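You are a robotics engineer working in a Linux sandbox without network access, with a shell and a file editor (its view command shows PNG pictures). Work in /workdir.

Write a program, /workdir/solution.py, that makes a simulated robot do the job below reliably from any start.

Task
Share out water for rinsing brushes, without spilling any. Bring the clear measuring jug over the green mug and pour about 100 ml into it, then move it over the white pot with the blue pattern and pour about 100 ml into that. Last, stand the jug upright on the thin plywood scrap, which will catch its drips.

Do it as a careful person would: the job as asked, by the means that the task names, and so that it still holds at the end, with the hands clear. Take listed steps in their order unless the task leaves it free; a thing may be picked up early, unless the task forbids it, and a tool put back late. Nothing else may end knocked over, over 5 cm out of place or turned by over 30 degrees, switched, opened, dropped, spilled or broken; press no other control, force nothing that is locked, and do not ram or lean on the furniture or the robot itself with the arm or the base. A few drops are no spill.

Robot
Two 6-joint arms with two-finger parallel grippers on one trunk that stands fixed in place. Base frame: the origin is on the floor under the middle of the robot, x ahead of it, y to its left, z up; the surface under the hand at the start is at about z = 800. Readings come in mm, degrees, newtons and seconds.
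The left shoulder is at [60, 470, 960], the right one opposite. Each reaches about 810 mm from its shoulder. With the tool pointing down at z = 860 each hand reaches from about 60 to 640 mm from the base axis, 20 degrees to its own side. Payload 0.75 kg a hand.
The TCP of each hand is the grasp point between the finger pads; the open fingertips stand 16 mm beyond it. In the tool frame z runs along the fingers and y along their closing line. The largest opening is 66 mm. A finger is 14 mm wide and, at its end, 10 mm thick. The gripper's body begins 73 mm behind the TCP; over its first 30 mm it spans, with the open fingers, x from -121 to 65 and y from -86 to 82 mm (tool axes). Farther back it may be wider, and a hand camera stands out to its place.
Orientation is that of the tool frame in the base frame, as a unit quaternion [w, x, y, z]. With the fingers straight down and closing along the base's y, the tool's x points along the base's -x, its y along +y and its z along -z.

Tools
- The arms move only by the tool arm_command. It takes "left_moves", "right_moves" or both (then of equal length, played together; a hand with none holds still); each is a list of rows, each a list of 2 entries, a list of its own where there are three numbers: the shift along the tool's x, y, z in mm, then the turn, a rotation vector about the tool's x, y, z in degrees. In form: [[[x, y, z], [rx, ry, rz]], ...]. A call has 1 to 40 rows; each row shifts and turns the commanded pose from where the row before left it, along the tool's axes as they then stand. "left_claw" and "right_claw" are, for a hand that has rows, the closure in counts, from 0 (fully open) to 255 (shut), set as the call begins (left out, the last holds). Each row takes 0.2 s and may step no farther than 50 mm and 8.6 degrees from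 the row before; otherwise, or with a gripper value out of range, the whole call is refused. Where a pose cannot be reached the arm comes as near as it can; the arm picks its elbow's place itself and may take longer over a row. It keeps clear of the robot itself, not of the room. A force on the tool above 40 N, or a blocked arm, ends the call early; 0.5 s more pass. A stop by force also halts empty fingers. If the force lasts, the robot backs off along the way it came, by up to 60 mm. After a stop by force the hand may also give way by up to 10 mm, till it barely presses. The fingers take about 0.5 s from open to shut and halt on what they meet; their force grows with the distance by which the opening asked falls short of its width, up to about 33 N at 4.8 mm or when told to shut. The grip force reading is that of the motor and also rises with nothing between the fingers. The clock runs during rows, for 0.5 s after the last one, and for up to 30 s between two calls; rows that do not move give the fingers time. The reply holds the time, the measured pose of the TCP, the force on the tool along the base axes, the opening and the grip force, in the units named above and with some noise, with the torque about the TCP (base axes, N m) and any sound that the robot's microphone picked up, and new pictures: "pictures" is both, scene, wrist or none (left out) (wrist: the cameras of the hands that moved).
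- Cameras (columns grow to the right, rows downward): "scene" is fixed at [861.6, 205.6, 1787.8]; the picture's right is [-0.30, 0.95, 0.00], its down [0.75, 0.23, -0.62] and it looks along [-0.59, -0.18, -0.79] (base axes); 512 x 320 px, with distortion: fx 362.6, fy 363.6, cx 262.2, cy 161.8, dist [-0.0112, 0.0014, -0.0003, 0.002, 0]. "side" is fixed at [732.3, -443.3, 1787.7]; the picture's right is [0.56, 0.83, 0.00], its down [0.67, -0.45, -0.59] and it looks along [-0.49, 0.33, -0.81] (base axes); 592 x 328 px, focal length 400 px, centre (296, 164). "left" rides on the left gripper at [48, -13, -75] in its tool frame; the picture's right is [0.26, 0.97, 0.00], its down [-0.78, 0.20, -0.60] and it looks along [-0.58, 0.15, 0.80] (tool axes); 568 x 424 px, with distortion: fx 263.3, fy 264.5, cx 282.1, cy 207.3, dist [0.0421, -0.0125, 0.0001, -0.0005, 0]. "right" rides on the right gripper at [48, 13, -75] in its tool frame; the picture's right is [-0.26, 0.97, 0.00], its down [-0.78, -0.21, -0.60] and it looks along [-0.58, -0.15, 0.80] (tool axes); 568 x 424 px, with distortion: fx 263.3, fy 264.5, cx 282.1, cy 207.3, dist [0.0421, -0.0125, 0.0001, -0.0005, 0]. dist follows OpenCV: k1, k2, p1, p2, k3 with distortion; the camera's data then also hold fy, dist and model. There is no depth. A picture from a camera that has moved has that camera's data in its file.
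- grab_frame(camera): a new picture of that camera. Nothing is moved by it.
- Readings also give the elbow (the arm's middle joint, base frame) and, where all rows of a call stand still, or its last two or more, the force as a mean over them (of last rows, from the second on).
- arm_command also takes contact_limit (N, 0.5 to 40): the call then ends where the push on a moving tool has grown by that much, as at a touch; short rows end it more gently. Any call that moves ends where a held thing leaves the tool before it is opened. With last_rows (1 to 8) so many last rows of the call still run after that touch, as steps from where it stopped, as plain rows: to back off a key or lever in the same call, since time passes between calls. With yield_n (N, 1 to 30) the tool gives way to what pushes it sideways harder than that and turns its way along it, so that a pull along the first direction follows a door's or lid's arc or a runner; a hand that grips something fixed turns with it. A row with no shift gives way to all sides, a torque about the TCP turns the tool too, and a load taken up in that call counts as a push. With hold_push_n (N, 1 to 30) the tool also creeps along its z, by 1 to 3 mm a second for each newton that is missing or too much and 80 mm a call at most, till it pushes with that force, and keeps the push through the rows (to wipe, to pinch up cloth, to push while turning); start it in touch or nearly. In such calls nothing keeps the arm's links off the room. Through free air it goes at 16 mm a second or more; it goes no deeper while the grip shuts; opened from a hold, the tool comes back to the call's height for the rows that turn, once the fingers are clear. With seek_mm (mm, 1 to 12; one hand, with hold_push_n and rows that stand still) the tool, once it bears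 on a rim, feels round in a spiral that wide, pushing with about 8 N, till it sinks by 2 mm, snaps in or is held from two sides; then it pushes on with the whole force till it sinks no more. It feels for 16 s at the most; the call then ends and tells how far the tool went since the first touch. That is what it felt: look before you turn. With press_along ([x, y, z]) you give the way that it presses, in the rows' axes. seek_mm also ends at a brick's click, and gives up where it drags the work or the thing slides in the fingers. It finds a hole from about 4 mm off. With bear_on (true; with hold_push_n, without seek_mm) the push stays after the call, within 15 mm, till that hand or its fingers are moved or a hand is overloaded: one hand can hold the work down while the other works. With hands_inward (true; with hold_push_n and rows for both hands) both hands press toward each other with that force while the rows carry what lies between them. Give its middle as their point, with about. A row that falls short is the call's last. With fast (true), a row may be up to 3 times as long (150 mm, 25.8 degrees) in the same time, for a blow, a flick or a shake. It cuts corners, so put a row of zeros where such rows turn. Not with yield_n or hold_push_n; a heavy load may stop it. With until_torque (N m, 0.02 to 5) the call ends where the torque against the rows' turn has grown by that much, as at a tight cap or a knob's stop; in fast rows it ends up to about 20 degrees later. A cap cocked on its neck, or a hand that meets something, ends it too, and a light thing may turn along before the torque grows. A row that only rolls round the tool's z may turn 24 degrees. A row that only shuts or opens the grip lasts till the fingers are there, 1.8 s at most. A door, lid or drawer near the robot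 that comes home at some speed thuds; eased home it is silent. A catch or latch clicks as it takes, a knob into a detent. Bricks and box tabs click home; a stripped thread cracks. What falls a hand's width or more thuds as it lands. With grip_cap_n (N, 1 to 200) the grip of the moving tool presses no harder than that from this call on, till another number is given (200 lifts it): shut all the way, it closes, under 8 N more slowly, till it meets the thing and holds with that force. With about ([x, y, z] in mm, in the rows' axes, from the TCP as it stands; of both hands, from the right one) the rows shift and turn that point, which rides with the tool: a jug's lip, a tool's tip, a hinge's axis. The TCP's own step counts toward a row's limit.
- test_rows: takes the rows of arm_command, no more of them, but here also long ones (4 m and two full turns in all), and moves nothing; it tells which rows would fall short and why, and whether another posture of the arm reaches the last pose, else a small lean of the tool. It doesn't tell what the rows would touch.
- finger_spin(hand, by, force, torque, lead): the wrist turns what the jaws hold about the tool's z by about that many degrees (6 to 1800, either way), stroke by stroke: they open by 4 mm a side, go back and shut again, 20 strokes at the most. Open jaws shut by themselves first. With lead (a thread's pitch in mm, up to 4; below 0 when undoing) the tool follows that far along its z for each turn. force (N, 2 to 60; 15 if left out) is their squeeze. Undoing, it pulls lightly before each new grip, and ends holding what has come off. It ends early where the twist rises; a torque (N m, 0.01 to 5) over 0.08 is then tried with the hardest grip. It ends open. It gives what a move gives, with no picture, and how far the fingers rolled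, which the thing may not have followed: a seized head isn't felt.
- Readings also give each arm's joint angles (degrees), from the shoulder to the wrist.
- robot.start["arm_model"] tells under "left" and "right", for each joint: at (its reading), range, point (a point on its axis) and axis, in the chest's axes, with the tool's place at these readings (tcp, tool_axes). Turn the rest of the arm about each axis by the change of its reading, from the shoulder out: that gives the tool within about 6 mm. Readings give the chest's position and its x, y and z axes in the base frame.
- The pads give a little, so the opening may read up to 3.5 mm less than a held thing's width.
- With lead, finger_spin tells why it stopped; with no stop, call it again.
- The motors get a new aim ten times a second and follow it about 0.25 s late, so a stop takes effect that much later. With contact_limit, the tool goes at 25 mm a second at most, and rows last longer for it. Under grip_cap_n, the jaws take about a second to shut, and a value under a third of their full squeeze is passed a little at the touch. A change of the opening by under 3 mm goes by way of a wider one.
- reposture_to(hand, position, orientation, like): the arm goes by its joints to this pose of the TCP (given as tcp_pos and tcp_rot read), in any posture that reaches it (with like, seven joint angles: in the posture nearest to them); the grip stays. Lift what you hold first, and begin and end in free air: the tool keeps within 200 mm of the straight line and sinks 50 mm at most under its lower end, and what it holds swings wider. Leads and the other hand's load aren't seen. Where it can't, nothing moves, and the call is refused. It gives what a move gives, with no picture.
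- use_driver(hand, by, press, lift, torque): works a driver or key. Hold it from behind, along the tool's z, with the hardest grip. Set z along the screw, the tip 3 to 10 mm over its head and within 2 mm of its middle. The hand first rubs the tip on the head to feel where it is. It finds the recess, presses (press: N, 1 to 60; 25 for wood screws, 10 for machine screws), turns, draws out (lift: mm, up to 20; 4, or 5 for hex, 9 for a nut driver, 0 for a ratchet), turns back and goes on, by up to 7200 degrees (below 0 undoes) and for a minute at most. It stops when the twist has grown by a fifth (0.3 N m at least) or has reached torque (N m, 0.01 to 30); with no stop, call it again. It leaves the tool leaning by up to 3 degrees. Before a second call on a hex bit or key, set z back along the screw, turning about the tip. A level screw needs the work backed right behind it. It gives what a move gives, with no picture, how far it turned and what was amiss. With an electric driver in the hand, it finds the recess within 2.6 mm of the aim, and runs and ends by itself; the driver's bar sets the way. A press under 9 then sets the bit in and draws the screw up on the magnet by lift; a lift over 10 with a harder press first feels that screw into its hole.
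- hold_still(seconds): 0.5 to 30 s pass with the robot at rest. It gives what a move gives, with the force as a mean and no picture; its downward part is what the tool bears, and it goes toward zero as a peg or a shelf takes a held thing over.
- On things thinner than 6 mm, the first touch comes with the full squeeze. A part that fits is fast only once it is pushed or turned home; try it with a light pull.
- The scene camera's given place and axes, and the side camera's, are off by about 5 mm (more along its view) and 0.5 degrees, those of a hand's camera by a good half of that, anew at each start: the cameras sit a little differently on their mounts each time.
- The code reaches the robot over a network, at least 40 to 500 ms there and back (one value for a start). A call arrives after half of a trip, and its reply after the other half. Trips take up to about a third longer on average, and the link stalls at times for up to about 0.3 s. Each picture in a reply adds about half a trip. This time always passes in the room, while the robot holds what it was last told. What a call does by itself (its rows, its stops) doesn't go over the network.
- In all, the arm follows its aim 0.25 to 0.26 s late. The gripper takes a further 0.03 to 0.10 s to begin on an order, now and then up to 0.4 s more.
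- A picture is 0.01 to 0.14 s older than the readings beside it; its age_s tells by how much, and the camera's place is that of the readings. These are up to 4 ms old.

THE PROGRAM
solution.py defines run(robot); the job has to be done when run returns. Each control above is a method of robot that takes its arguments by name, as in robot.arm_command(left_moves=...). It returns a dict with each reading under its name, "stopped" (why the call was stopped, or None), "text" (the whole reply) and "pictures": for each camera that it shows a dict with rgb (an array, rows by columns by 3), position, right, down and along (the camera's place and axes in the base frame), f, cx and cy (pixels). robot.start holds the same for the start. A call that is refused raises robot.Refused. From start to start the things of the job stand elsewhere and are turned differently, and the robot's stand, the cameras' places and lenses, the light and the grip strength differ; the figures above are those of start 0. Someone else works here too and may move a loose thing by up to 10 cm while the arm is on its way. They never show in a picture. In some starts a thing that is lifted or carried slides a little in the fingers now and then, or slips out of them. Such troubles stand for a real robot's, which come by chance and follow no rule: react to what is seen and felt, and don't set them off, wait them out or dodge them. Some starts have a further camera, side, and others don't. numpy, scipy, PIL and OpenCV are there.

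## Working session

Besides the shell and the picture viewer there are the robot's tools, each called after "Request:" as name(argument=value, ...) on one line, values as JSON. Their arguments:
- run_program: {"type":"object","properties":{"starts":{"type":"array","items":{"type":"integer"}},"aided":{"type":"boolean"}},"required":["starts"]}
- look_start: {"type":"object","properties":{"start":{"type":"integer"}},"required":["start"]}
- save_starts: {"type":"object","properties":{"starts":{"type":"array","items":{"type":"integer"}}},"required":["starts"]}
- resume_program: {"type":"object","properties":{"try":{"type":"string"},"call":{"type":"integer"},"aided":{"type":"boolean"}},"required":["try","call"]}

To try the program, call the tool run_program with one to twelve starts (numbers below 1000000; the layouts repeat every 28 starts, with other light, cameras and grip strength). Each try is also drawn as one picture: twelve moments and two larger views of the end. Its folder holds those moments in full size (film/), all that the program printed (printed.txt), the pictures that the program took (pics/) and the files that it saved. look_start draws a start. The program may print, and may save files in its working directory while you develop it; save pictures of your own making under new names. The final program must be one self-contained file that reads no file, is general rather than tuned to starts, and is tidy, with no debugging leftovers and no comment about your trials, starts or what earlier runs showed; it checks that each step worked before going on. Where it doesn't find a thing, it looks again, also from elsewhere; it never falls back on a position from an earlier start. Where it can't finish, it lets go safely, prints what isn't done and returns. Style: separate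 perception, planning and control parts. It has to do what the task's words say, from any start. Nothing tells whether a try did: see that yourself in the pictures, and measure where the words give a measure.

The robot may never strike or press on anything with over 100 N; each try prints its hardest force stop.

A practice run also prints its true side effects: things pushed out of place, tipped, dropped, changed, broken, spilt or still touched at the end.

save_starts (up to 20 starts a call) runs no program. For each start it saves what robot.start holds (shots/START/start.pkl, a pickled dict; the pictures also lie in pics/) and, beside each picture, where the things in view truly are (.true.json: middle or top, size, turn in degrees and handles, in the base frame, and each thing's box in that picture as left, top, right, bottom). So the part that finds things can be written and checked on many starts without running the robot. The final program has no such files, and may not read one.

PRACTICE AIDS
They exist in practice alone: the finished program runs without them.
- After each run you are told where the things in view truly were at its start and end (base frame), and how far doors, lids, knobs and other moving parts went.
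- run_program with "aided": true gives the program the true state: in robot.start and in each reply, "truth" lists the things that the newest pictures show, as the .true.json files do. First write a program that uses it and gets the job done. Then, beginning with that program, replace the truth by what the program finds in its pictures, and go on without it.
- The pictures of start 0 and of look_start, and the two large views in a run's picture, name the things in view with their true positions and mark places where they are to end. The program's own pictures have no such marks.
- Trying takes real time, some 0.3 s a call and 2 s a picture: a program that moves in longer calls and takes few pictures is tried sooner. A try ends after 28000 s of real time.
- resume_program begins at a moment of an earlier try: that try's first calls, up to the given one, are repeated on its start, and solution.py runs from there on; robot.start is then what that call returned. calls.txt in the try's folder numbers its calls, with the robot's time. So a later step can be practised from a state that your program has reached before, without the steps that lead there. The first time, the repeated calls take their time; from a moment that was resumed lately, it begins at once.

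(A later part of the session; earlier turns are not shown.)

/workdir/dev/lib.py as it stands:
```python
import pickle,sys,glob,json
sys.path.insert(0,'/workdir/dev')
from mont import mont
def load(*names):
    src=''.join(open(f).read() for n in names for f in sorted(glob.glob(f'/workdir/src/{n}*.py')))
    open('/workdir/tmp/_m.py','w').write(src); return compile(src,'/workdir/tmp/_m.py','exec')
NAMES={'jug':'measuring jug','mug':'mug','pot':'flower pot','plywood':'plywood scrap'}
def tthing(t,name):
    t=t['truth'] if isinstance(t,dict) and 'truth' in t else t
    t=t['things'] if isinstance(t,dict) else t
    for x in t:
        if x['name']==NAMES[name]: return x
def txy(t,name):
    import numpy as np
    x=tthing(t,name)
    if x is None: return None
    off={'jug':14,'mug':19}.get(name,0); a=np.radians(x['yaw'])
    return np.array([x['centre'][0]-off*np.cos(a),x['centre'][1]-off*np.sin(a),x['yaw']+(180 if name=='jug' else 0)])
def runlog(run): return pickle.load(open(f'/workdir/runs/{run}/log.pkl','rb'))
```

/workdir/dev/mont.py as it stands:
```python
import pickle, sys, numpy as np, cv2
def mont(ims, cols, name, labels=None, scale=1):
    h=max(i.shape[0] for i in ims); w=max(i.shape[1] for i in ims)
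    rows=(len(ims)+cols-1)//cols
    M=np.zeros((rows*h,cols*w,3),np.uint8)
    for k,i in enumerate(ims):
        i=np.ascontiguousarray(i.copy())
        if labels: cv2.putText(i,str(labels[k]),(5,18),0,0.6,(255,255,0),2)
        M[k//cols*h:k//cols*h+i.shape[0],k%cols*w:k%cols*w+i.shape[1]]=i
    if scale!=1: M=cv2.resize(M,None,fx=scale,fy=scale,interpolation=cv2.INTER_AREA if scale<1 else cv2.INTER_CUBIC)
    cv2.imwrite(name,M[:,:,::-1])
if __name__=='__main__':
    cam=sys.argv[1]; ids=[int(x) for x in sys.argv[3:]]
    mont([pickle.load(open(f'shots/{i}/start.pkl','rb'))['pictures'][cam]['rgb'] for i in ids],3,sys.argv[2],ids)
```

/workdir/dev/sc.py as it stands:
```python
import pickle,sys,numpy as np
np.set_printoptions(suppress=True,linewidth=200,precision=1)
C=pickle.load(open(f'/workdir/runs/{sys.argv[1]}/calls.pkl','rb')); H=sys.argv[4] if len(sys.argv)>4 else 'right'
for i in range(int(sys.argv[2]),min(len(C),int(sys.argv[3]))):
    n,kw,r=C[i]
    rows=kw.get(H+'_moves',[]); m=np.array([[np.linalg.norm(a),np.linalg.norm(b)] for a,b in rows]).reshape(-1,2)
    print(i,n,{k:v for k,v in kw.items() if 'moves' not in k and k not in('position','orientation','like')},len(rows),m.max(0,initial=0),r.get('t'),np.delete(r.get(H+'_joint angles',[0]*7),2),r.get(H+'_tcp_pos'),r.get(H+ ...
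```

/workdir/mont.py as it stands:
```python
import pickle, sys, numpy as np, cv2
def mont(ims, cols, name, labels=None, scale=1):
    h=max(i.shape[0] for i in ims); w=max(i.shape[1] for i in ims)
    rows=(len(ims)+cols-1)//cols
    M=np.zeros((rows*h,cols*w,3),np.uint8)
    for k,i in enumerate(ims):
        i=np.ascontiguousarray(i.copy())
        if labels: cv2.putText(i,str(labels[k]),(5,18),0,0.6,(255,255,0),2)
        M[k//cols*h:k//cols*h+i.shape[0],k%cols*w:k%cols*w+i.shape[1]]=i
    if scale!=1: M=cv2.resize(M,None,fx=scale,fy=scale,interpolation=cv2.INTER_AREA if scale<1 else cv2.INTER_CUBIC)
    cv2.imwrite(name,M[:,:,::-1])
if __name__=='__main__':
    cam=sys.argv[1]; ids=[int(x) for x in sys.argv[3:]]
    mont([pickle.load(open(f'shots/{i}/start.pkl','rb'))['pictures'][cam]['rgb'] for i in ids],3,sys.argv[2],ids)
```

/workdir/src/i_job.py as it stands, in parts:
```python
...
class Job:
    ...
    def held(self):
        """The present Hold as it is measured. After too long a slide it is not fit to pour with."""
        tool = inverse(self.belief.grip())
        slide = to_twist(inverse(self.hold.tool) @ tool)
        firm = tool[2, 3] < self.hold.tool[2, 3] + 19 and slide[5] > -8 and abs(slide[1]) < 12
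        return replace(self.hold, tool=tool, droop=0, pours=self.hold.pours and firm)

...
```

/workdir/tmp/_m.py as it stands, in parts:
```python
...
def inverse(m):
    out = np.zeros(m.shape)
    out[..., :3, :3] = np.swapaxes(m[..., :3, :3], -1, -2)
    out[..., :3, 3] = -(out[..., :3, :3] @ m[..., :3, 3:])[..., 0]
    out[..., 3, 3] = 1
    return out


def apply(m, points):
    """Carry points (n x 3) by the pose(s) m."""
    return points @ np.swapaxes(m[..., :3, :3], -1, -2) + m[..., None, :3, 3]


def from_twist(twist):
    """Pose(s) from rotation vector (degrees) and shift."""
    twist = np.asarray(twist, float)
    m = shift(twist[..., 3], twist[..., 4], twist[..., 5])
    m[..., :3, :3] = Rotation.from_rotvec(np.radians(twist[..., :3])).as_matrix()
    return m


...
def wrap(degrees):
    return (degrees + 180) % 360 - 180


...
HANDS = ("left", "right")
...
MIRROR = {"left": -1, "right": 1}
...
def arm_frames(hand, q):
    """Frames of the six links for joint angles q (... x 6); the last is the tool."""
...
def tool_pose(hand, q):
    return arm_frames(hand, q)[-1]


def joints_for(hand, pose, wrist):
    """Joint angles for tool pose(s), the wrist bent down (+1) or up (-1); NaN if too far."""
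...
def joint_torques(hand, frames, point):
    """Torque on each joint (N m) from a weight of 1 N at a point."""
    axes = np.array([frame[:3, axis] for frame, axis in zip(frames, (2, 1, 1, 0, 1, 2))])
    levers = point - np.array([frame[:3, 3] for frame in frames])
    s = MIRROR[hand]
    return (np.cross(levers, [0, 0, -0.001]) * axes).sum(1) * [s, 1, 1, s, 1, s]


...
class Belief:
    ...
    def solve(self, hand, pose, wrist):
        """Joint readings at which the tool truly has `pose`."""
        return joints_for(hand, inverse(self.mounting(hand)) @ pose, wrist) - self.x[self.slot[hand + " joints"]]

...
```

```bash
cd /workdir/dev; python sc.py 023_start64 43 68 left | cut -c1-260; python sc.py 023_start64 88 112 left | cut -c1-260; python - <<'E'
import cv2,glob,numpy as np
fs=sorted(glob.glob('/workdir/runs/023_start64/film/*.png'))
ims=[cv2.imread(f) for f in fs]; print(ims[0].shape)
E
```

```text
43 arm_command {'pictures': 'wrist'} 1 [0. 0.] 131.7 [ 69.7  40.2  92.2  33.9 -31.5 -25.1] [337.8, -114.7, 897.7] [-0.6, -0.6, 3.5] 30.3  
44 arm_command {} 11 [6.6 0.4] 136.1 [ 68.3  46.   82.   37.5 -27.4 -29.7] [362.9, -139.4, 889.2] [-8.2, 18.2, 5.2] 30.3  
45 arm_command {} 9 [4.5 0.1] 138.5 [ 67.6  49.6  75.8  39.7 -25.  -32.6] [374.9, -154.0, 883.9] [-10.4, 19.7, 5.5] 30.3  
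46 arm_command {'left_claw': 255} 5 [0. 0.] 140.3 [ 67.6  49.6  75.7  39.8 -24.8 -33.7] [375.2, -154.2, 883.8] [-7.3, 13.6, 3.9] 9.9  
47 arm_command {} 6 [3.9 0.5] 142.1 [ 67.6  49.6  75.6  39.8 -24.8 -34.8] [375.8, -154.4, 884.5] [-4.1, 9.9, -0.5] 9.7  
48 arm_command {} 27 [16.3  1.1] 144.8 [ 67.8  48.7  75.1  51.2 -21.6 -49.4] [375.0, -151.2, 882.0] [1.8, -4.1, 0.6] 9.8 stopped in row 11 (left hand): the force on the tool passed its limit at 40 N (the readings are from after the stop); the commanded pose is
49 reposture_to {'hand': 'left'} 0 [0. 0.] 145.6 [ 67.9  48.7  75.1  51.6 -21.7 -50.4] [374.8, -151.1, 881.7] [-0.3, -0.8, -7.6] 9.8  
50 arm_command {} 21 [21.6  3.7] 149.8 [ 67.5  47.4  78.4  42.3 -23.3 -39.4] [372.5, -144.5, 884.1] [-0.7, 4.0, 1.5] 10.0 stopped in row 6 (left hand): the force on the tool passed its limit at 40 N (the readings are from after the stop); the commanded pose is
51 reposture_to {'hand': 'left'} 0 [0. 0.] 150.7 [ 67.5  47.4  78.4  42.3 -23.3 -39.5] [372.5, -144.6, 884.1] [1.3, -2.6, -8.9] 9.9  
52 arm_command {} 30 [15.8  4.3] 160.0 [ 48.3  27.4  86.1 -94.6 -54.4  69.1] [316.4, -61.4, 1021.2] [-13.3, 13.8, -3.9] 11.0  
53 arm_command {} 0 [0. 0.] 166.2 [ 48.3  27.5  85.8 -94.6 -54.5  69.1] [316.6, -62.2, 1022.0] [-8.5, 9.5, -3.2] 11.0  
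54 arm_command {'pictures': 'wrist'} 0 [0. 0.] 167.1 [ 48.4  27.5  85.8 -94.6 -54.5  69.1] [316.6, -62.3, 1022.0] [-7.8, 9.0, -3.2] 11.0  
55 grab_frame {'camera': 'scene'} 0 [0. 0.] None [0 0 0 0 0 0] None None None  
56 grab_frame {'camera': 'side'} 0 [0. 0.] None [0 0 0 0 0 0] None None None  
57 arm_command {} 21 [7.1 1.1] 174.6 [ 48.6  38.9  90.4 -83.1 -54.   46.9] [317.0, -64.0, 907.4] [-0.3, 0.5, 1.8] 11.1  
58 arm_command {'pictures': 'wrist'} 0 [0. 0.] 175.4 [ 48.6  38.9  90.4 -83.1 -54.   46.9] [316.8, -63.9, 907.1] [-1.1, -0.2, 1.5] 11.1  
59 grab_frame {'camera': 'scene'} 0 [0. 0.] None [0 0 0 0 0 0] None None None  
60 grab_frame {'camera': 'side'} 0 [0. 0.] None [0 0 0 0 0 0] None None None  
61 arm_command {} 12 [3.7 0.1] 180.4 [ 48.6  40.5  90.6 -81.7 -54.2  44.5] [316.2, -63.2, 892.7] [0.7, -0.8, 2.3] 11.1  
62 arm_command {} 3 [4.6 1. ] 181.6 [ 48.6  41.3  90.6 -81.4 -54.9  44.5] [314.1, -62.7, 887.3] [-2.8, 1.6, 1.5] 11.1  
63 arm_command {} 3 [12.   1.3] 182.8 [ 48.6  41.3  90.7 -81.5 -54.6  44.8] [314.7, -62.5, 886.3] [4.0, -3.8, -8.5] 11.1  
64 arm_command {} 3 [9.8 1.1] 184.1 [ 48.6  41.2  90.6 -82.6 -54.3  45.4] [313.8, -61.7, 883.8] [1.8, 0.1, -12.9] 11.1  
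65 arm_command {} 10 [10.   0.6] 186.7 [ 48.6  42.   90.4 -81.3 -54.5  43.1] [315.0, -63.3, 880.6] [-9.4, 11.0, 3.1] 11.1  
66 arm_command {} 6 [3.2 0.6] 188.5 [ 48.8  42.5  90.4 -80.7 -54.8  43.5] [312.8, -64.2, 878.0] [-1.5, 2.2, 6.1] 9.7  
67 arm_command {'left_claw': 139} 5 [0. 0.] 191.2 [ 48.8  42.5  90.4 -80.8 -54.8  44.2] [312.6, -64.1, 877.8] [0.2, -0.3, 0.8] 29.8  
88 arm_command {'pictures': 'wrist'} 1 [0. 0.] 239.9 [  42.9   37.5   97.3   96.5   58.3 -132.1] [333.9, -15.3, 890.1] [-0.8, 2.1, 5.2] 30.0  
89 arm_command {} 11 [6.  0.4] 244.0 [  46.5   41.4   92.3   98.8   55.6 -131. ] [326.5, -47.4, 878.8] [-10.9, 13.8, 6.0] 30.0  
90 arm_command {} 9 [4.6 0.1] 246.4 [  48.5   43.1   89.6   99.6   53.9 -130.1] [320.8, -65.2, 874.8] [-10.3, 13.6, 6.3] 30.0  
91 arm_command {'left_claw': 255} 5 [0. 0.] 248.2 [  48.5   43.2   89.2   99.6   53.9 -130.3] [321.7, -66.4, 876.1] [-10.4, 11.4, 6.3] 9.7  
92 arm_command {} 6 [3.2 0.6] 250.1 [  48.6   43.2   89.2   99.9   53.9 -131.3] [321.8, -67.3, 876.7] [-2.9, 3.4, -0.4] 9.7  
93 arm_command {} 24 [12.3  1.5] 255.5 [  48.7   28.4   86.3   86.7   51.7 -111.1] [323.1, -66.4, 1010.4] [-0.3, -0.9, -13.5] 12.6  
94 arm_command {'pictures': 'wrist'} 0 [0. 0.] 256.3 [  48.7   28.4   86.2   86.7   51.7 -111.1] [323.3, -66.4, 1010.9] [0.2, -2.1, -14.3] 12.6  
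95 grab_frame {'camera': 'scene'} 0 [0. 0.] None [0 0 0 0 0 0] None None None  
96 grab_frame {'camera': 'side'} 0 [0. 0.] None [0 0 0 0 0 0] None None None  
97 arm_command {} 19 [27.1  3. ] 265.1 [  51.4   32.    77.    90.8   50.5 -118.4] [322.9, -106.0, 1046.1] [2.9, -1.9, 2.5] 12.5  
98 arm_command {} 0 [0. 0.] 269.8 [  51.4   32.1   77.1   90.7   50.3 -118.4] [322.9, -105.8, 1043.6] [-0.9, 2.2, -0.8] 12.5  
99 arm_command {'pictures': 'wrist'} 0 [0. 0.] 270.6 [  51.4   32.1   77.1   90.7   50.3 -118.4] [322.9, -105.8, 1043.3] [-1.1, 2.5, -0.4] 12.5  
100 grab_frame {'camera': 'scene'} 0 [0. 0.] None [0 0 0 0 0 0] None None None  
101 grab_frame {'camera': 'side'} 0 [0. 0.] None [0 0 0 0 0 0] None None None  
102 arm_command {} 20 [12.2  1. ] 277.6 [  50.8   43.5   79.9   99.8   54.2 -136. ] [323.9, -105.7, 930.2] [-1.6, 1.9, 0.4] 12.5  
103 arm_command {'pictures': 'wrist'} 0 [0. 0.] 278.5 [  50.8   43.5   79.9   99.8   54.2 -136. ] [323.8, -105.6, 929.9] [-3.1, 1.2, 1.1] 12.5  
104 grab_frame {'camera': 'scene'} 0 [0. 0.] None [0 0 0 0 0 0] None None None  
105 grab_frame {'camera': 'side'} 0 [0. 0.] None [0 0 0 0 0 0] None None None  
106 arm_command {} 16 [14.4  1.1] 285.2 [  50.9   44.7   82.6  106.1   54.  -142.1] [326.0, -103.5, 914.0] [-2.6, 3.4, 1.2] 12.5  
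107 arm_command {} 11 [1.8 0.2] 288.0 [  51.    46.1   82.6  107.4   54.5 -144.3] [324.7, -103.4, 902.5] [-5.5, 7.8, 3.1] 12.5  
108 arm_command {} 6 [3.6 0.7] 289.8 [  51.2   46.5   82.6  107.1   54.9 -143.2] [321.4, -103.8, 899.6] [-8.6, 11.3, 7.7] 11.3  
109 arm_command {'left_claw': 139} 5 [0. 0.] 292.5 [  51.2   46.5   82.6  107.1   54.9 -142.3] [321.4, -103.9, 899.6] [-2.3, 1.5, 0.9] 29.9  
110 arm_command {} 13 [13.4  1.2] 295.7 [  45.7   41.6   92.2  105.    59.6 -147.3] [334.9, -50.1, 899.7] [11.8, -14.8, -8.6] 29.9  
111 arm_command {} 9 [30.3  1.2] 298.1 [  45.7   29.1   89.5   95.2   56.3 -128.7] [337.2, -50.5, 1010.3] [-1.9, 1.5, -8.9] 29.9  
(400, 640, 3)
```

View /workdir/runs/023_start64/film.png

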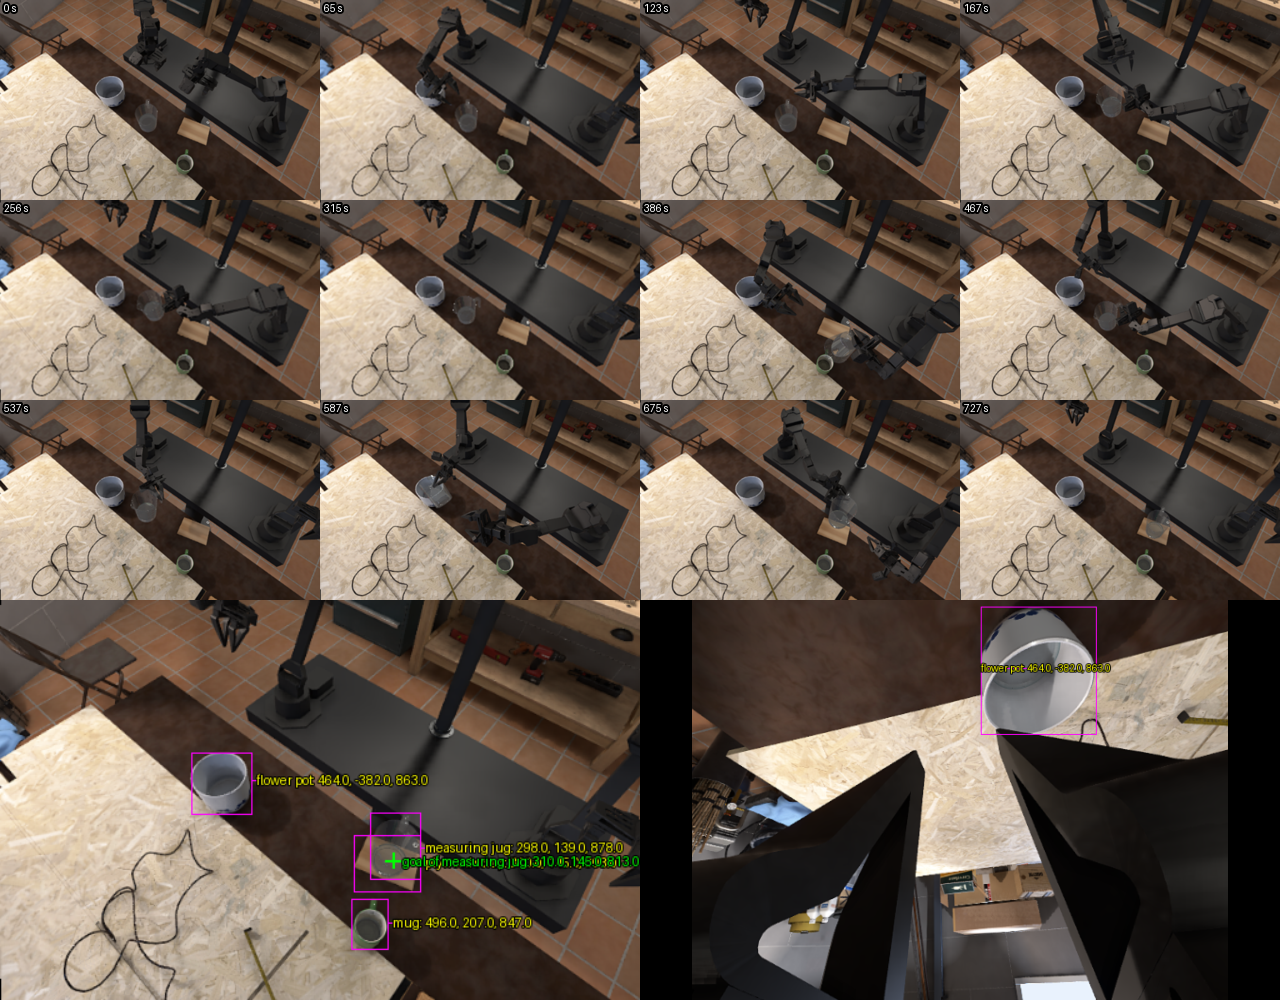

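```bash
cd /workdir/dev; cat > fr.py <<'E'
from lib import *
exec(load('a','b'))
np.set_printoptions(suppress=True,linewidth=200,precision=2)
def jac(hand,q):
    fr=arm_frames(hand,q); s=MIRROR[hand]
    axes=np.stack([f[...,:3,a] for f,a in zip(fr,(2,1,1,0,1,2))],-2)*np.array([s,1,1,s,1,s])[:,None]
    lev=(fr[-1][...,None,:3,3]-np.stack([f[...,:3,3] for f in fr],-2))/1000
    return np.concatenate([np.cross(axes,lev),axes],-1)   # J^T
if __name__=='__main__':
  for run in sorted(glob.glob('/workdir/runs/02[23]_*')):
    C=pickle.load(open(run+'/calls.pkl','rb'))
    for H in HANDS:
        T=[];F=[]
        for n,kw,r in C:
            if H+'_moves' in kw and H+'_contact_force' in r and len(kw[H+'_moves'])>6 and r[H+'_grip_width']>20:
                q=np.delete(np.array(r[H+'_joint angles']),2); T.append(jac(H,q)@np.r_[r[H+'_contact_force'],r[H+'_moment']]); F.append(np.linalg.norm(r[H+'_contact_force']))
        T=np.array(T)
        if len(T): print(run[-12:],H,len(T),'p50',np.percentile(abs(T),50,axis=0),'p90',np.percentile(abs(T),90,axis=0),'max',abs(T).max(0),max(F).round())
E
python fr.py
```

```text
/022_start12 left 17 p50 [0.37 1.16 3.03 0.48 1.77 0.05] p90 [2.8  2.05 4.09 1.1  3.44 0.08] max [4.07 2.67 4.32 1.39 4.42 0.09] 25.0
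/022_start12 right 19 p50 [1.03 2.13 3.69 0.55 2.26 0.03] p90 [2.27 3.75 6.63 1.18 6.09 0.1 ] max [3.17 4.63 7.73 1.65 6.51 0.11] 33.0
/022_start17 left 15 p50 [0.72 0.56 2.85 0.55 2.06 0.04] p90 [2.13 1.6  3.49 1.04 2.9  0.12] max [3.82 2.08 3.76 1.21 4.44 0.12] 23.0
/022_start17 right 18 p50 [0.49 1.71 2.67 0.35 1.01 0.06] p90 [1.9  4.23 4.22 0.66 2.21 0.1 ] max [2.61 5.59 4.54 0.99 3.03 0.12] 22.0
s/022_start3 left 26 p50 [0.55 1.84 2.65 0.4  1.43 0.04] p90 [1.43 3.02 4.34 0.92 2.86 0.09] max [2.98 3.95 5.42 1.17 5.09 0.16] 24.0
s/022_start3 right 33 p50 [0.78 1.69 2.73 0.4  1.45 0.03] p90 [2.21 3.11 5.29 0.84 3.72 0.08] max [4.08 5.03 6.31 1.4  5.07 0.11] 31.0
s/022_start4 left 40 p50 [0.69 1.45 3.47 0.32 2.78 0.03] p90 [3.85 3.01 5.77 0.92 4.51 0.07] max [6.18 5.28 6.77 1.54 6.24 0.12] 33.0
s/022_start4 right 24 p50 [0.83 1.51 2.59 0.36 2.01 0.05] p90 [2.18 3.92 4.42 0.66 3.06 0.12] max [2.78 4.62 4.69 0.92 5.1  0.15] 25.0
s/022_start7 left 24 p50 [0.6  1.75 2.17 0.41 1.39 0.03] p90 [3.2  2.94 3.77 1.14 3.72 0.08] max [3.42 4.45 5.53 1.28 4.73 0.13] 26.0
s/022_start7 right 22 p50 [0.46 1.66 2.47 0.34 0.97 0.05] p90 [2.33 2.63 3.51 0.96 2.61 0.13] max [2.43 3.74 5.2  1.25 5.37 0.17] 29.0
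/023_start56 left 16 p50 [0.5  1.44 2.51 0.47 1.66 0.04] p90 [2.79 2.34 4.56 0.85 4.03 0.07] max [5.62 4.74 5.39 1.02 6.46 0.11] 32.0
/023_start56 right 28 p50 [0.53 1.85 2.44 0.36 1.   0.04] p90 [1.51 3.83 4.94 0.77 2.95 0.08] max [1.86 4.52 5.87 1.11 3.61 0.12] 22.0
/023_start60 left 22 p50 [0.92 1.34 3.4  0.39 2.54 0.04] p90 [5.63 2.85 4.49 1.25 5.82 0.06] max [6.12 7.77 4.94 1.68 6.2  0.09] 33.0
/023_start60 right 23 p50 [0.58 2.17 2.56 0.44 0.99 0.06] p90 [2.01 4.67 4.76 0.63 3.7  0.09] max [3.33 8.23 5.65 1.15 4.33 0.1 ] 30.0
/023_start61 left 26 p50 [0.67 0.82 2.89 0.38 1.95 0.05] p90 [2.72 2.54 3.67 0.68 3.42 0.09] max [3.63 3.48 4.88 0.92 4.99 0.12] 24.0
/023_start61 right 36 p50 [0.85 1.99 2.49 0.32 1.6  0.04] p90 [2.2  3.75 4.45 1.2  3.29 0.06] max [2.69 4.46 6.04 1.4  4.29 0.1 ] 26.0
/023_start63 left 20 p50 [1.01 0.75 3.17 0.64 2.28 0.05] p90 [3.57 1.88 4.13 1.36 3.55 0.1 ] max [4.13 2.96 4.76 1.42 5.15 0.15] 29.0
/023_start63 right 20 p50 [0.47 1.71 2.61 0.19 1.33 0.06] p90 [1.44 3.27 4.16 0.79 3.44 0.1 ] max [3.24 3.89 4.53 0.85 3.66 0.14] 21.0
/023_start64 left 47 p50 [0.91 2.32 2.6  0.47 2.19 0.04] p90 [3.2  4.04 4.52 1.28 3.9  0.07] max [4.63 5.61 7.43 1.41 6.8  0.1 ] 36.0
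/023_start64 right 30 p50 [0.49 1.52 2.84 0.52 1.78 0.05] p90 [2.38 3.55 4.96 0.95 4.   0.1 ] max [4.27 5.59 5.4  1.23 4.97 0.13] 26.0
/023_start65 left 26 p50 [0.52 2.33 2.34 0.23 0.73 0.06] p90 [2.88 4.04 3.81 0.62 2.88 0.11] max [4.06 4.62 4.53 0.94 4.43 0.19] 28.0
/023_start65 right 24 p50 [0.68 1.38 3.7  0.51 2.19 0.03] p90 [2.54 4.87 4.38 0.96 2.95 0.08] max [3.36 6.46 5.29 1.49 3.51 0.11] 26.0
/023_start66 left 22 p50 [1.   0.68 3.57 0.49 2.45 0.04] p90 [2.67 2.3  4.63 1.07 3.57 0.09] max [3.69 5.49 5.16 1.17 4.32 0.11] 23.0
/023_start66 right 28 p50 [0.73 2.12 2.36 0.42 2.27 0.03] p90 [2.56 3.91 5.47 0.83 4.03 0.07] max [2.88 5.35 6.31 1.17 4.81 0.09] 26.0
/023_start71 left 26 p50 [0.55 2.35 2.76 0.45 1.42 0.06] p90 [2.46 3.43 4.32 1.24 3.01 0.13] max [3.26 7.05 5.51 1.41 3.77 0.15] 25.0
/023_start71 right 22 p50 [0.6  2.41 3.59 0.4  1.67 0.04] p90 [1.95 3.54 5.78 1.1  3.47 0.1 ] max [2.3  4.47 7.39 1.48 5.4  0.13] 32.0
```

```bash
cd /workdir/dev; cat > fr2.py <<'E'
from fr import *
def rowsto(rows):
    return [from_twist(np.r_[r[1],r[0]]) for r in rows]
D=[]
for run in sorted(glob.glob('/workdir/runs/02[0123]_*')):
    C=pickle.load(open(run+'/calls.pkl','rb'))
    for H in HANDS:
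        for n,kw,r in C:
            if H+'_moves' in kw and H+'_contact_force' in r and len(kw[H+'_moves'])>8 and not r['stopped']:
                q=np.delete(np.array(r[H+'_joint angles']),2); P=tool_pose(H,q); Q=[q]
                for m in rowsto(kw[H+'_moves'])[::-1][:8]:
                    P=P@inverse(m); Q.append(joints_for(H,P,np.sign(q[4])))
                dq=wrap(Q[0]-Q[-1])
                if np.isfinite(dq).all(): D.append((H,q,dq,np.array(r[H+'_contact_force']),np.array(r[H+'_moment']),r[H+'_grip_width'],run))
pickle.dump(D,open('/workdir/tmp/fr.pkl','wb')); print(len(D))
D=[d for d in D if d[5]>20]
for name in 'pos6','pos3','full','dls':
  for lam in ([0] if name!='dls' else [.01,.03,.06,.1,.2,.4]):
    A=[];y=[]
    for H,q,dq,F,M,w,run in D:
        JT=jac(H,q); s=np.tanh(dq/0.7)
        if name=='pos6': G=np.linalg.pinv(JT[:,:3])
        elif name=='pos3': G=np.c_[np.linalg.inv(JT[:3,:3]),np.zeros((3,3))]
        elif name=='full': G=np.linalg.inv(JT)[:3]
        else: G=np.linalg.solve(JT.T@JT+lam**2*np.eye(6),JT.T)[:3]
        A.append(G*s); y.append(F)
    A=np.vstack(A); y=np.concatenate(y); c=np.linalg.lstsq(A,y,rcond=None)[0]
    print(name,lam,c,'rms',np.std(y-A@c).round(2),'of',np.std(y).round(2))
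E
python fr2.py
```

```text
1266
pos6 0 [-0.24 -2.18 -3.7  -0.4  -0.17  0.  ] rms 5.02 of 8.93
pos3 0 [ 0.56 -0.56 -2.56  0.    0.    0.  ] rms 5.17 of 8.93
full 0 [-0.04 -2.08 -1.29  0.07 -0.43 -0.  ] rms 3.35 of 8.93
dls 0.01 [-0.19 -2.09 -1.33 -0.01 -0.4  -0.04] rms 3.26 of 8.93
dls 0.03 [-0.21 -2.22 -1.57 -0.03 -0.36 -0.04] rms 2.95 of 8.93
dls 0.06 [-0.26 -2.48 -2.1  -0.04 -0.29 -0.07] rms 2.85 of 8.93
dls 0.1 [-0.34 -2.84 -2.87 -0.05 -0.24 -0.15] rms 3.32 of 8.93
dls 0.2 [-0.59 -3.92 -5.54 -0.12 -0.15 -0.4 ] rms 4.3 of 8.93
dls 0.4 [ -1.02  -7.19 -15.07  -1.43  -0.02  -0.91] rms 4.94 of 8.93
```

```bash
cd /workdir/dev; cat > fr3.py <<'E'
from fr import *
from scipy.optimize import least_squares
D=pickle.load(open('/workdir/tmp/fr.pkl','rb'))
JT=np.array([jac(d[0],d[1]) for d in D]); dq=np.array([d[2] for d in D]); F=np.array([d[3] for d in D]); M=np.array([d[4] for d in D]); held=np.array([d[5]<15 for d in D])
Q=np.array([d[1] for d in D])
g=np.array([joint_torques(d[0],(fr:=arm_frames(d[0],d[1])),apply(fr[-1],np.array([[0,0,-120.]]))[0]) for d in D])
def model(p,JT,dq,g,held):
    lam,L=p[:2]; W=np.diag([1,1,1,L,L,L]); A=JT@W
    G=np.linalg.solve(np.swapaxes(A,1,2)@A+lam**2*np.eye(6),np.swapaxes(A,1,2))
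    tau=np.tanh(dq/p[2])*(p[3:9]+p[9:15]*abs(g))+p[15:21]*g
    return (G@tau[...,None])[:,:3,0]+held[:,None]*[0,0,p[21]]
p0=np.r_[.05,1,.7,-.2,-2,-2,0,-.3,0,np.zeros(12),-3]
r=least_squares(lambda p:np.r_[(model(p,JT,dq,g,held)-F).ravel(),.3*p[9:21]],p0,loss='soft_l1',f_scale=2)
p=r.x; print(p[:3],p[3:9],p[9:15],p[15:21],p[21]); e=model(p,JT,dq,g,held)-F; print(e.std(0),np.percentile(np.linalg.norm(e,axis=1),[50,90,99]))
m=np.linalg.norm(model(p,JT,dq,g,held),axis=1); f=np.linalg.norm(F,axis=1)
for lo in range(0,45,5):
    k=(m>=lo)&(m<lo+5)
    if k.any(): print(lo,k.sum(),np.percentile(f[k],[5,50,95,100]))
import collections
for run in sorted({d[6] for d in D}):
    for H in HANDS:
        k=np.array([d[6]==run and d[0]==H for d in D])&(m>10)
        print(run[-11:],H[0],np.median(f[k]/m[k]).round(2),end='; ')
pickle.dump(p,open('/workdir/tmp/frp.pkl','wb'))
E
python fr3.py; grep -l "passed its limit" /workdir/runs/*/printed.txt
```

```text
[0.05 0.95 0.34] [-0.25 -0.66 -1.86 -0.06 -0.36 -0.07] [-0.   -5.08 -0.38 -2.1   0.22 -0.  ] [-0.    1.76  0.77 -1.17 -0.49  0.  ] -2.9963497475483734
[2.61 3.07 1.79] [ 1.95  5.26 16.8 ]
0 94 [ 2.07  4.33  8.26 13.9 ]
5 267 [ 4.15  7.45 13.17 32.46]
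10 401 [ 9.21 12.97 15.9  20.11]
15 304 [11.24 17.23 21.14 26.76]
20 127 [11.41 21.83 26.24 29.46]
25 71 [14.35 27.19 33.62 36.32]
30 2 [33.05 33.13 33.21 33.22]
020_start14 l 0.93; 020_start14 r 1.09; 021_start12 l 1.05; 021_start12 r 1.04; 021_start13 l 0.88; 021_start13 r 1.01; 021_start17 l 0.92; 021_start17 r 0.98; /021_start3 l 1.07; /021_start3 r 1.05; /021_start4 l 1.06; /021_start4 r 0.84; /021_start7 l 1.03; /021_start7 r 0.92; 022_start12 l 1.04; 022_start12 r 1.12; 022_start17 l 0.91; 022_start17 r 1.03; /022_start3 l 1.03; /022_start3 r 1.08; /022_start4 l 1.03; /022_start4 r 0.96; /022_start7 l 1.01; /022_start7 r 0.95; 023_start56 l 1.08; 023_start56 r 1.02; 023_start60 l 1.05; 023_start60 r 0.94; 023_start61 l 0.94; 023_start61 r 1.01; 023_start63 l 0.99; 023_start63 r 0.97; 023_start64 l 1.09; 023_start64 r 1.04; 023_start65 l 0.99; 023_start65 r 1.11; 023_start66 l 1.0; 023_start66 r 0.96; 023_start71 l 1.09; 023_start71 r 1.07; /workdir/runs/019_start11/printed.txt
/workdir/runs/023_start64/printed.txt
```

```bash
cd /workdir/dev; cat > fr4.py <<'E'
from fr import *
p=pickle.load(open('/workdir/tmp/frp.pkl','rb'))
def rowsto(rows): return [from_twist(np.r_[r[1],r[0]]) for r in rows]
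def pred(H,Q,held):
    JT=jac(H,Q[1:]); dq=np.diff(Q,axis=0)
    g=np.array([joint_torques(H,(fr:=arm_frames(H,q)),apply(fr[-1],np.array([[0,0,-120.]]))[0]) for q in Q[1:]])
    G=np.linalg.solve(np.swapaxes(JT,1,2)@JT+.05**2*np.eye(6),np.swapaxes(JT,1,2))
    tau=np.tanh(dq/.1)*(p[3:9]+p[9:15]*abs(g))+p[15:21]*g
    return np.linalg.norm((G@tau[...,None])[:,:3,0]+held*np.array([0,0,-3.]),axis=1)
out=[]
for run in sorted(glob.glob('/workdir/runs/019_*')+glob.glob('/workdir/runs/02[0123]_*')):
    try: C=pickle.load(open(run+'/calls.pkl','rb'))
    except: continue
    for H in HANDS:
        last=None
        for i,(n,kw,r) in enumerate(C):
            if H+'_moves' in kw and H+'_contact_force' in r and len(kw[H+'_moves'])>6 and last is not None:
                P=tool_pose(H,last); Q=[last]
                for m in rowsto(kw[H+'_moves']):
                    P=P@m; Q.append(joints_for(H,P,np.sign(last[4])))
                Q=np.array(Q)
                if np.isfinite(Q).all():
                    f=pred(H,Q,r[H+'_grip_width']<15); k=f.argmax()
                    out.append((f.max().round(1),run[-11:],i,H,k,Q[k+1].round(),np.diff(Q,axis=0)[k].round(1),r[H+'_grip_width'],(r['stopped'] or '')[:20]))
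            if H+'_joint angles' in r: last=np.delete(np.array(r[H+'_joint angles']),2)
out.sort(key=lambda o:-o[0])
for o in out[:30]: print(*o)
print(len(out),np.percentile([o[0] for o in out],[50,80,90,95,99]))
for k,o in enumerate(out):
    if o[-1]: print(k,*o)
E
python fr4.py
```

```text
33.9 023_start64 120 left 1 [40. 47. 37. 51. 81. 62.] [ 0.2 -1.6  1.   0.8 -0.7 -3.7] 29.8 
33.8 /021_start3 86 left 0 [ 35.  45.  38.  30.  69. 100.] [-0.4 -2.   1.9 -0.2 -0.3  1. ] 65.9 
33.3 021_start13 38 right 0 [  26.   44.   36.   25.  100. -110.] [ 0.5 -2.7  2.  -0.3 -1.8  1.8] 34.0 
33.0 021_start12 27 right 0 [  22.   41.   39.   17.   95. -101.] [ 0.1 -2.9  2.4 -0.1 -2.1 -0.6] 66.2 
33.0 /021_start3 26 right 0 [ 41.  37.  35.   5.  97. 102.] [-1.3 -3.5  1.9 -0.2 -0.7 -2.9] 65.9 
33.0 /022_start3 68 right 0 [ 59.  46.  34. -23. 116. -50.] [ 0.2 -2.8  1.5 -0.1 -1.5  2. ] 65.9 
32.9 019_start11 56 right 26 [75. 48. 48. -5.  8.  3.] [-0.1 -0.4  0.2  5.4 -0.2 -5.5] 10.0 
32.8 019_start62 11 left 1 [ 18.  42.  37.  34. 108.  59.] [ 1.  -1.9  3.6 -0.7 -0.1 -1.7] 66.2 
32.8 /021_start3 111 right 0 [-26.  38.  38.  21.  93. 111.] [-0.3 -1.2  1.6  0.8 -0.1 -1.8] 65.9 
32.8 023_start60 103 left 0 [  39.   43.   41. -125.  -53.   -2.] [-0.4 -2.2  0.6  1.2  1.8 -0.4] 66.2 
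32.8 023_start60 165 right 0 [  50.   47.   38. -134.  -43.  -31.] [-0.6 -2.1  0.3  1.3  1.8  0.7] 65.5 
32.7 /022_start4 162 left 2 [ 72.  54.  36. -60. 111. 101.] [-1.1 -2.2  2.   4.2 -2.8 -1.2] 65.9 
32.7 023_start60 140 left 1 [ 75.  64.  42. -66.  97. 111.] [-0.3 -0.5  0.4 -0.  -0.3  0.2] 30.2 
32.6 019_start49 19 right 0 [ 21.  43.  35.  45. 107. 102.] [ 0.7 -2.3  1.1 -1.2 -1.2  1.8] 65.8 
32.6 023_start60 148 left 10 [ 65.  50.  34. -81.  91.  88.] [-1.9 -1.   0.5  0.3 -2.8 -0.8] 9.5 
32.6 023_start64 80 left 0 [ 41.  41.  42.  26.  86. -72.] [ 0.  -2.2  1.7  1.6 -0.6 -1.1] 30.0 
32.5 023_start56 139 left 0 [27. 49. 40. 92. 73. 87.] [-0.4 -2.6  1.  -1.4  0.5 -1.1] 65.9 
32.4 020_start14 119 left 0 [  31.   36.   40. -129.  -58.    8.] [-0.4 -1.7  0.8  1.3  1.7 -0.1] 66.2 
32.4 /022_start7 168 right 0 [  55.   46.   33.   12.   60. -112.] [-1.2 -2.7  1.1 -0.3  1.1  2. ] 65.8 
32.3 /021_start3 23 left 0 [ 45.  44.  36.  23.  65. 116.] [-1.1 -3.   1.4 -0.7  1.1 -2.2] 65.9 
32.3 /021_start3 69 left 0 [ 48.  44.  36.  15.  64. 125.] [-1.  -2.5  0.8 -0.4  0.9 -1.9] 65.9 
32.2 020_start14 82 left 0 [  31.   36.   40. -129.  -58.    8.] [-0.3 -1.9  0.7  1.5  1.9  0.1] 66.2 
32.2 /021_start3 36 right 0 [ 19.  37.  39.  39. 106.  53.] [-0.7 -3.4  1.7 -0.8 -0.2 -1.1] 65.9 
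32.2 022_start12 18 right 2 [ 25.  38.  41.  27.  86. 130.] [-0.4 -0.7  0.9 -0.1 -0.1 -5.5] 66.2 
32.2 023_start64 239 left 0 [  32.   37.   43. -130.  -57.   12.] [-0.4 -1.8  0.6  1.3  1.6 -0.2] 65.6 
32.1 019_start47 68 left 1 [ 28.  53.  37.  79. 111.  14.] [-0.1 -1.4  1.1 -0.5 -0.9  3. ] 66.0 
32.1 /022_start4 136 left 1 [ 75.  62.  44. -66.  96. 112.] [-0.3 -0.5  0.4 -0.1 -0.3  0.2] 29.8 
32.0 023_start66 152 left 0 [ 61.  45.  42. -13.  30. -99.] [-1.1 -2.6  1.1  0.4  1.4  1.6] 65.9 
31.8 /021_start3 138 left 0 [ 49.  41.  33.  13.  69. 120.] [-1.2 -3.   1.5 -0.4  1.2 -2.3] 65.9 
31.7 /021_start3 63 left 0 [ 47.  40.  38.  15.  64. 136.] [-1.  -2.7  1.1 -0.3  1.  -2.2] 65.9 
1597 [16.8 23.1 27.  29.1 32.5]
61 29.8 019_start11 57 right 2 [ 75.  48.  47.   9.  10. -11.] [-0.1 -0.2  0.2  4.2  0.  -4.4] 10.0 stopped in row 14 (r
254 24.5 023_start64 50 left 0 [ 68.  48.  76.  50. -22. -49.] [-0.1 -1.1  0.8 -1.5 -0.7  1.7] 10.0 stopped in row 6 (le
1062 13.6 023_start64 48 left 0 [ 68.  49.  76.  40. -25. -35.] [ 0.  -0.7 -0.1  0.4  0.1 -0.7] 9.8 stopped in row 11 (l
```

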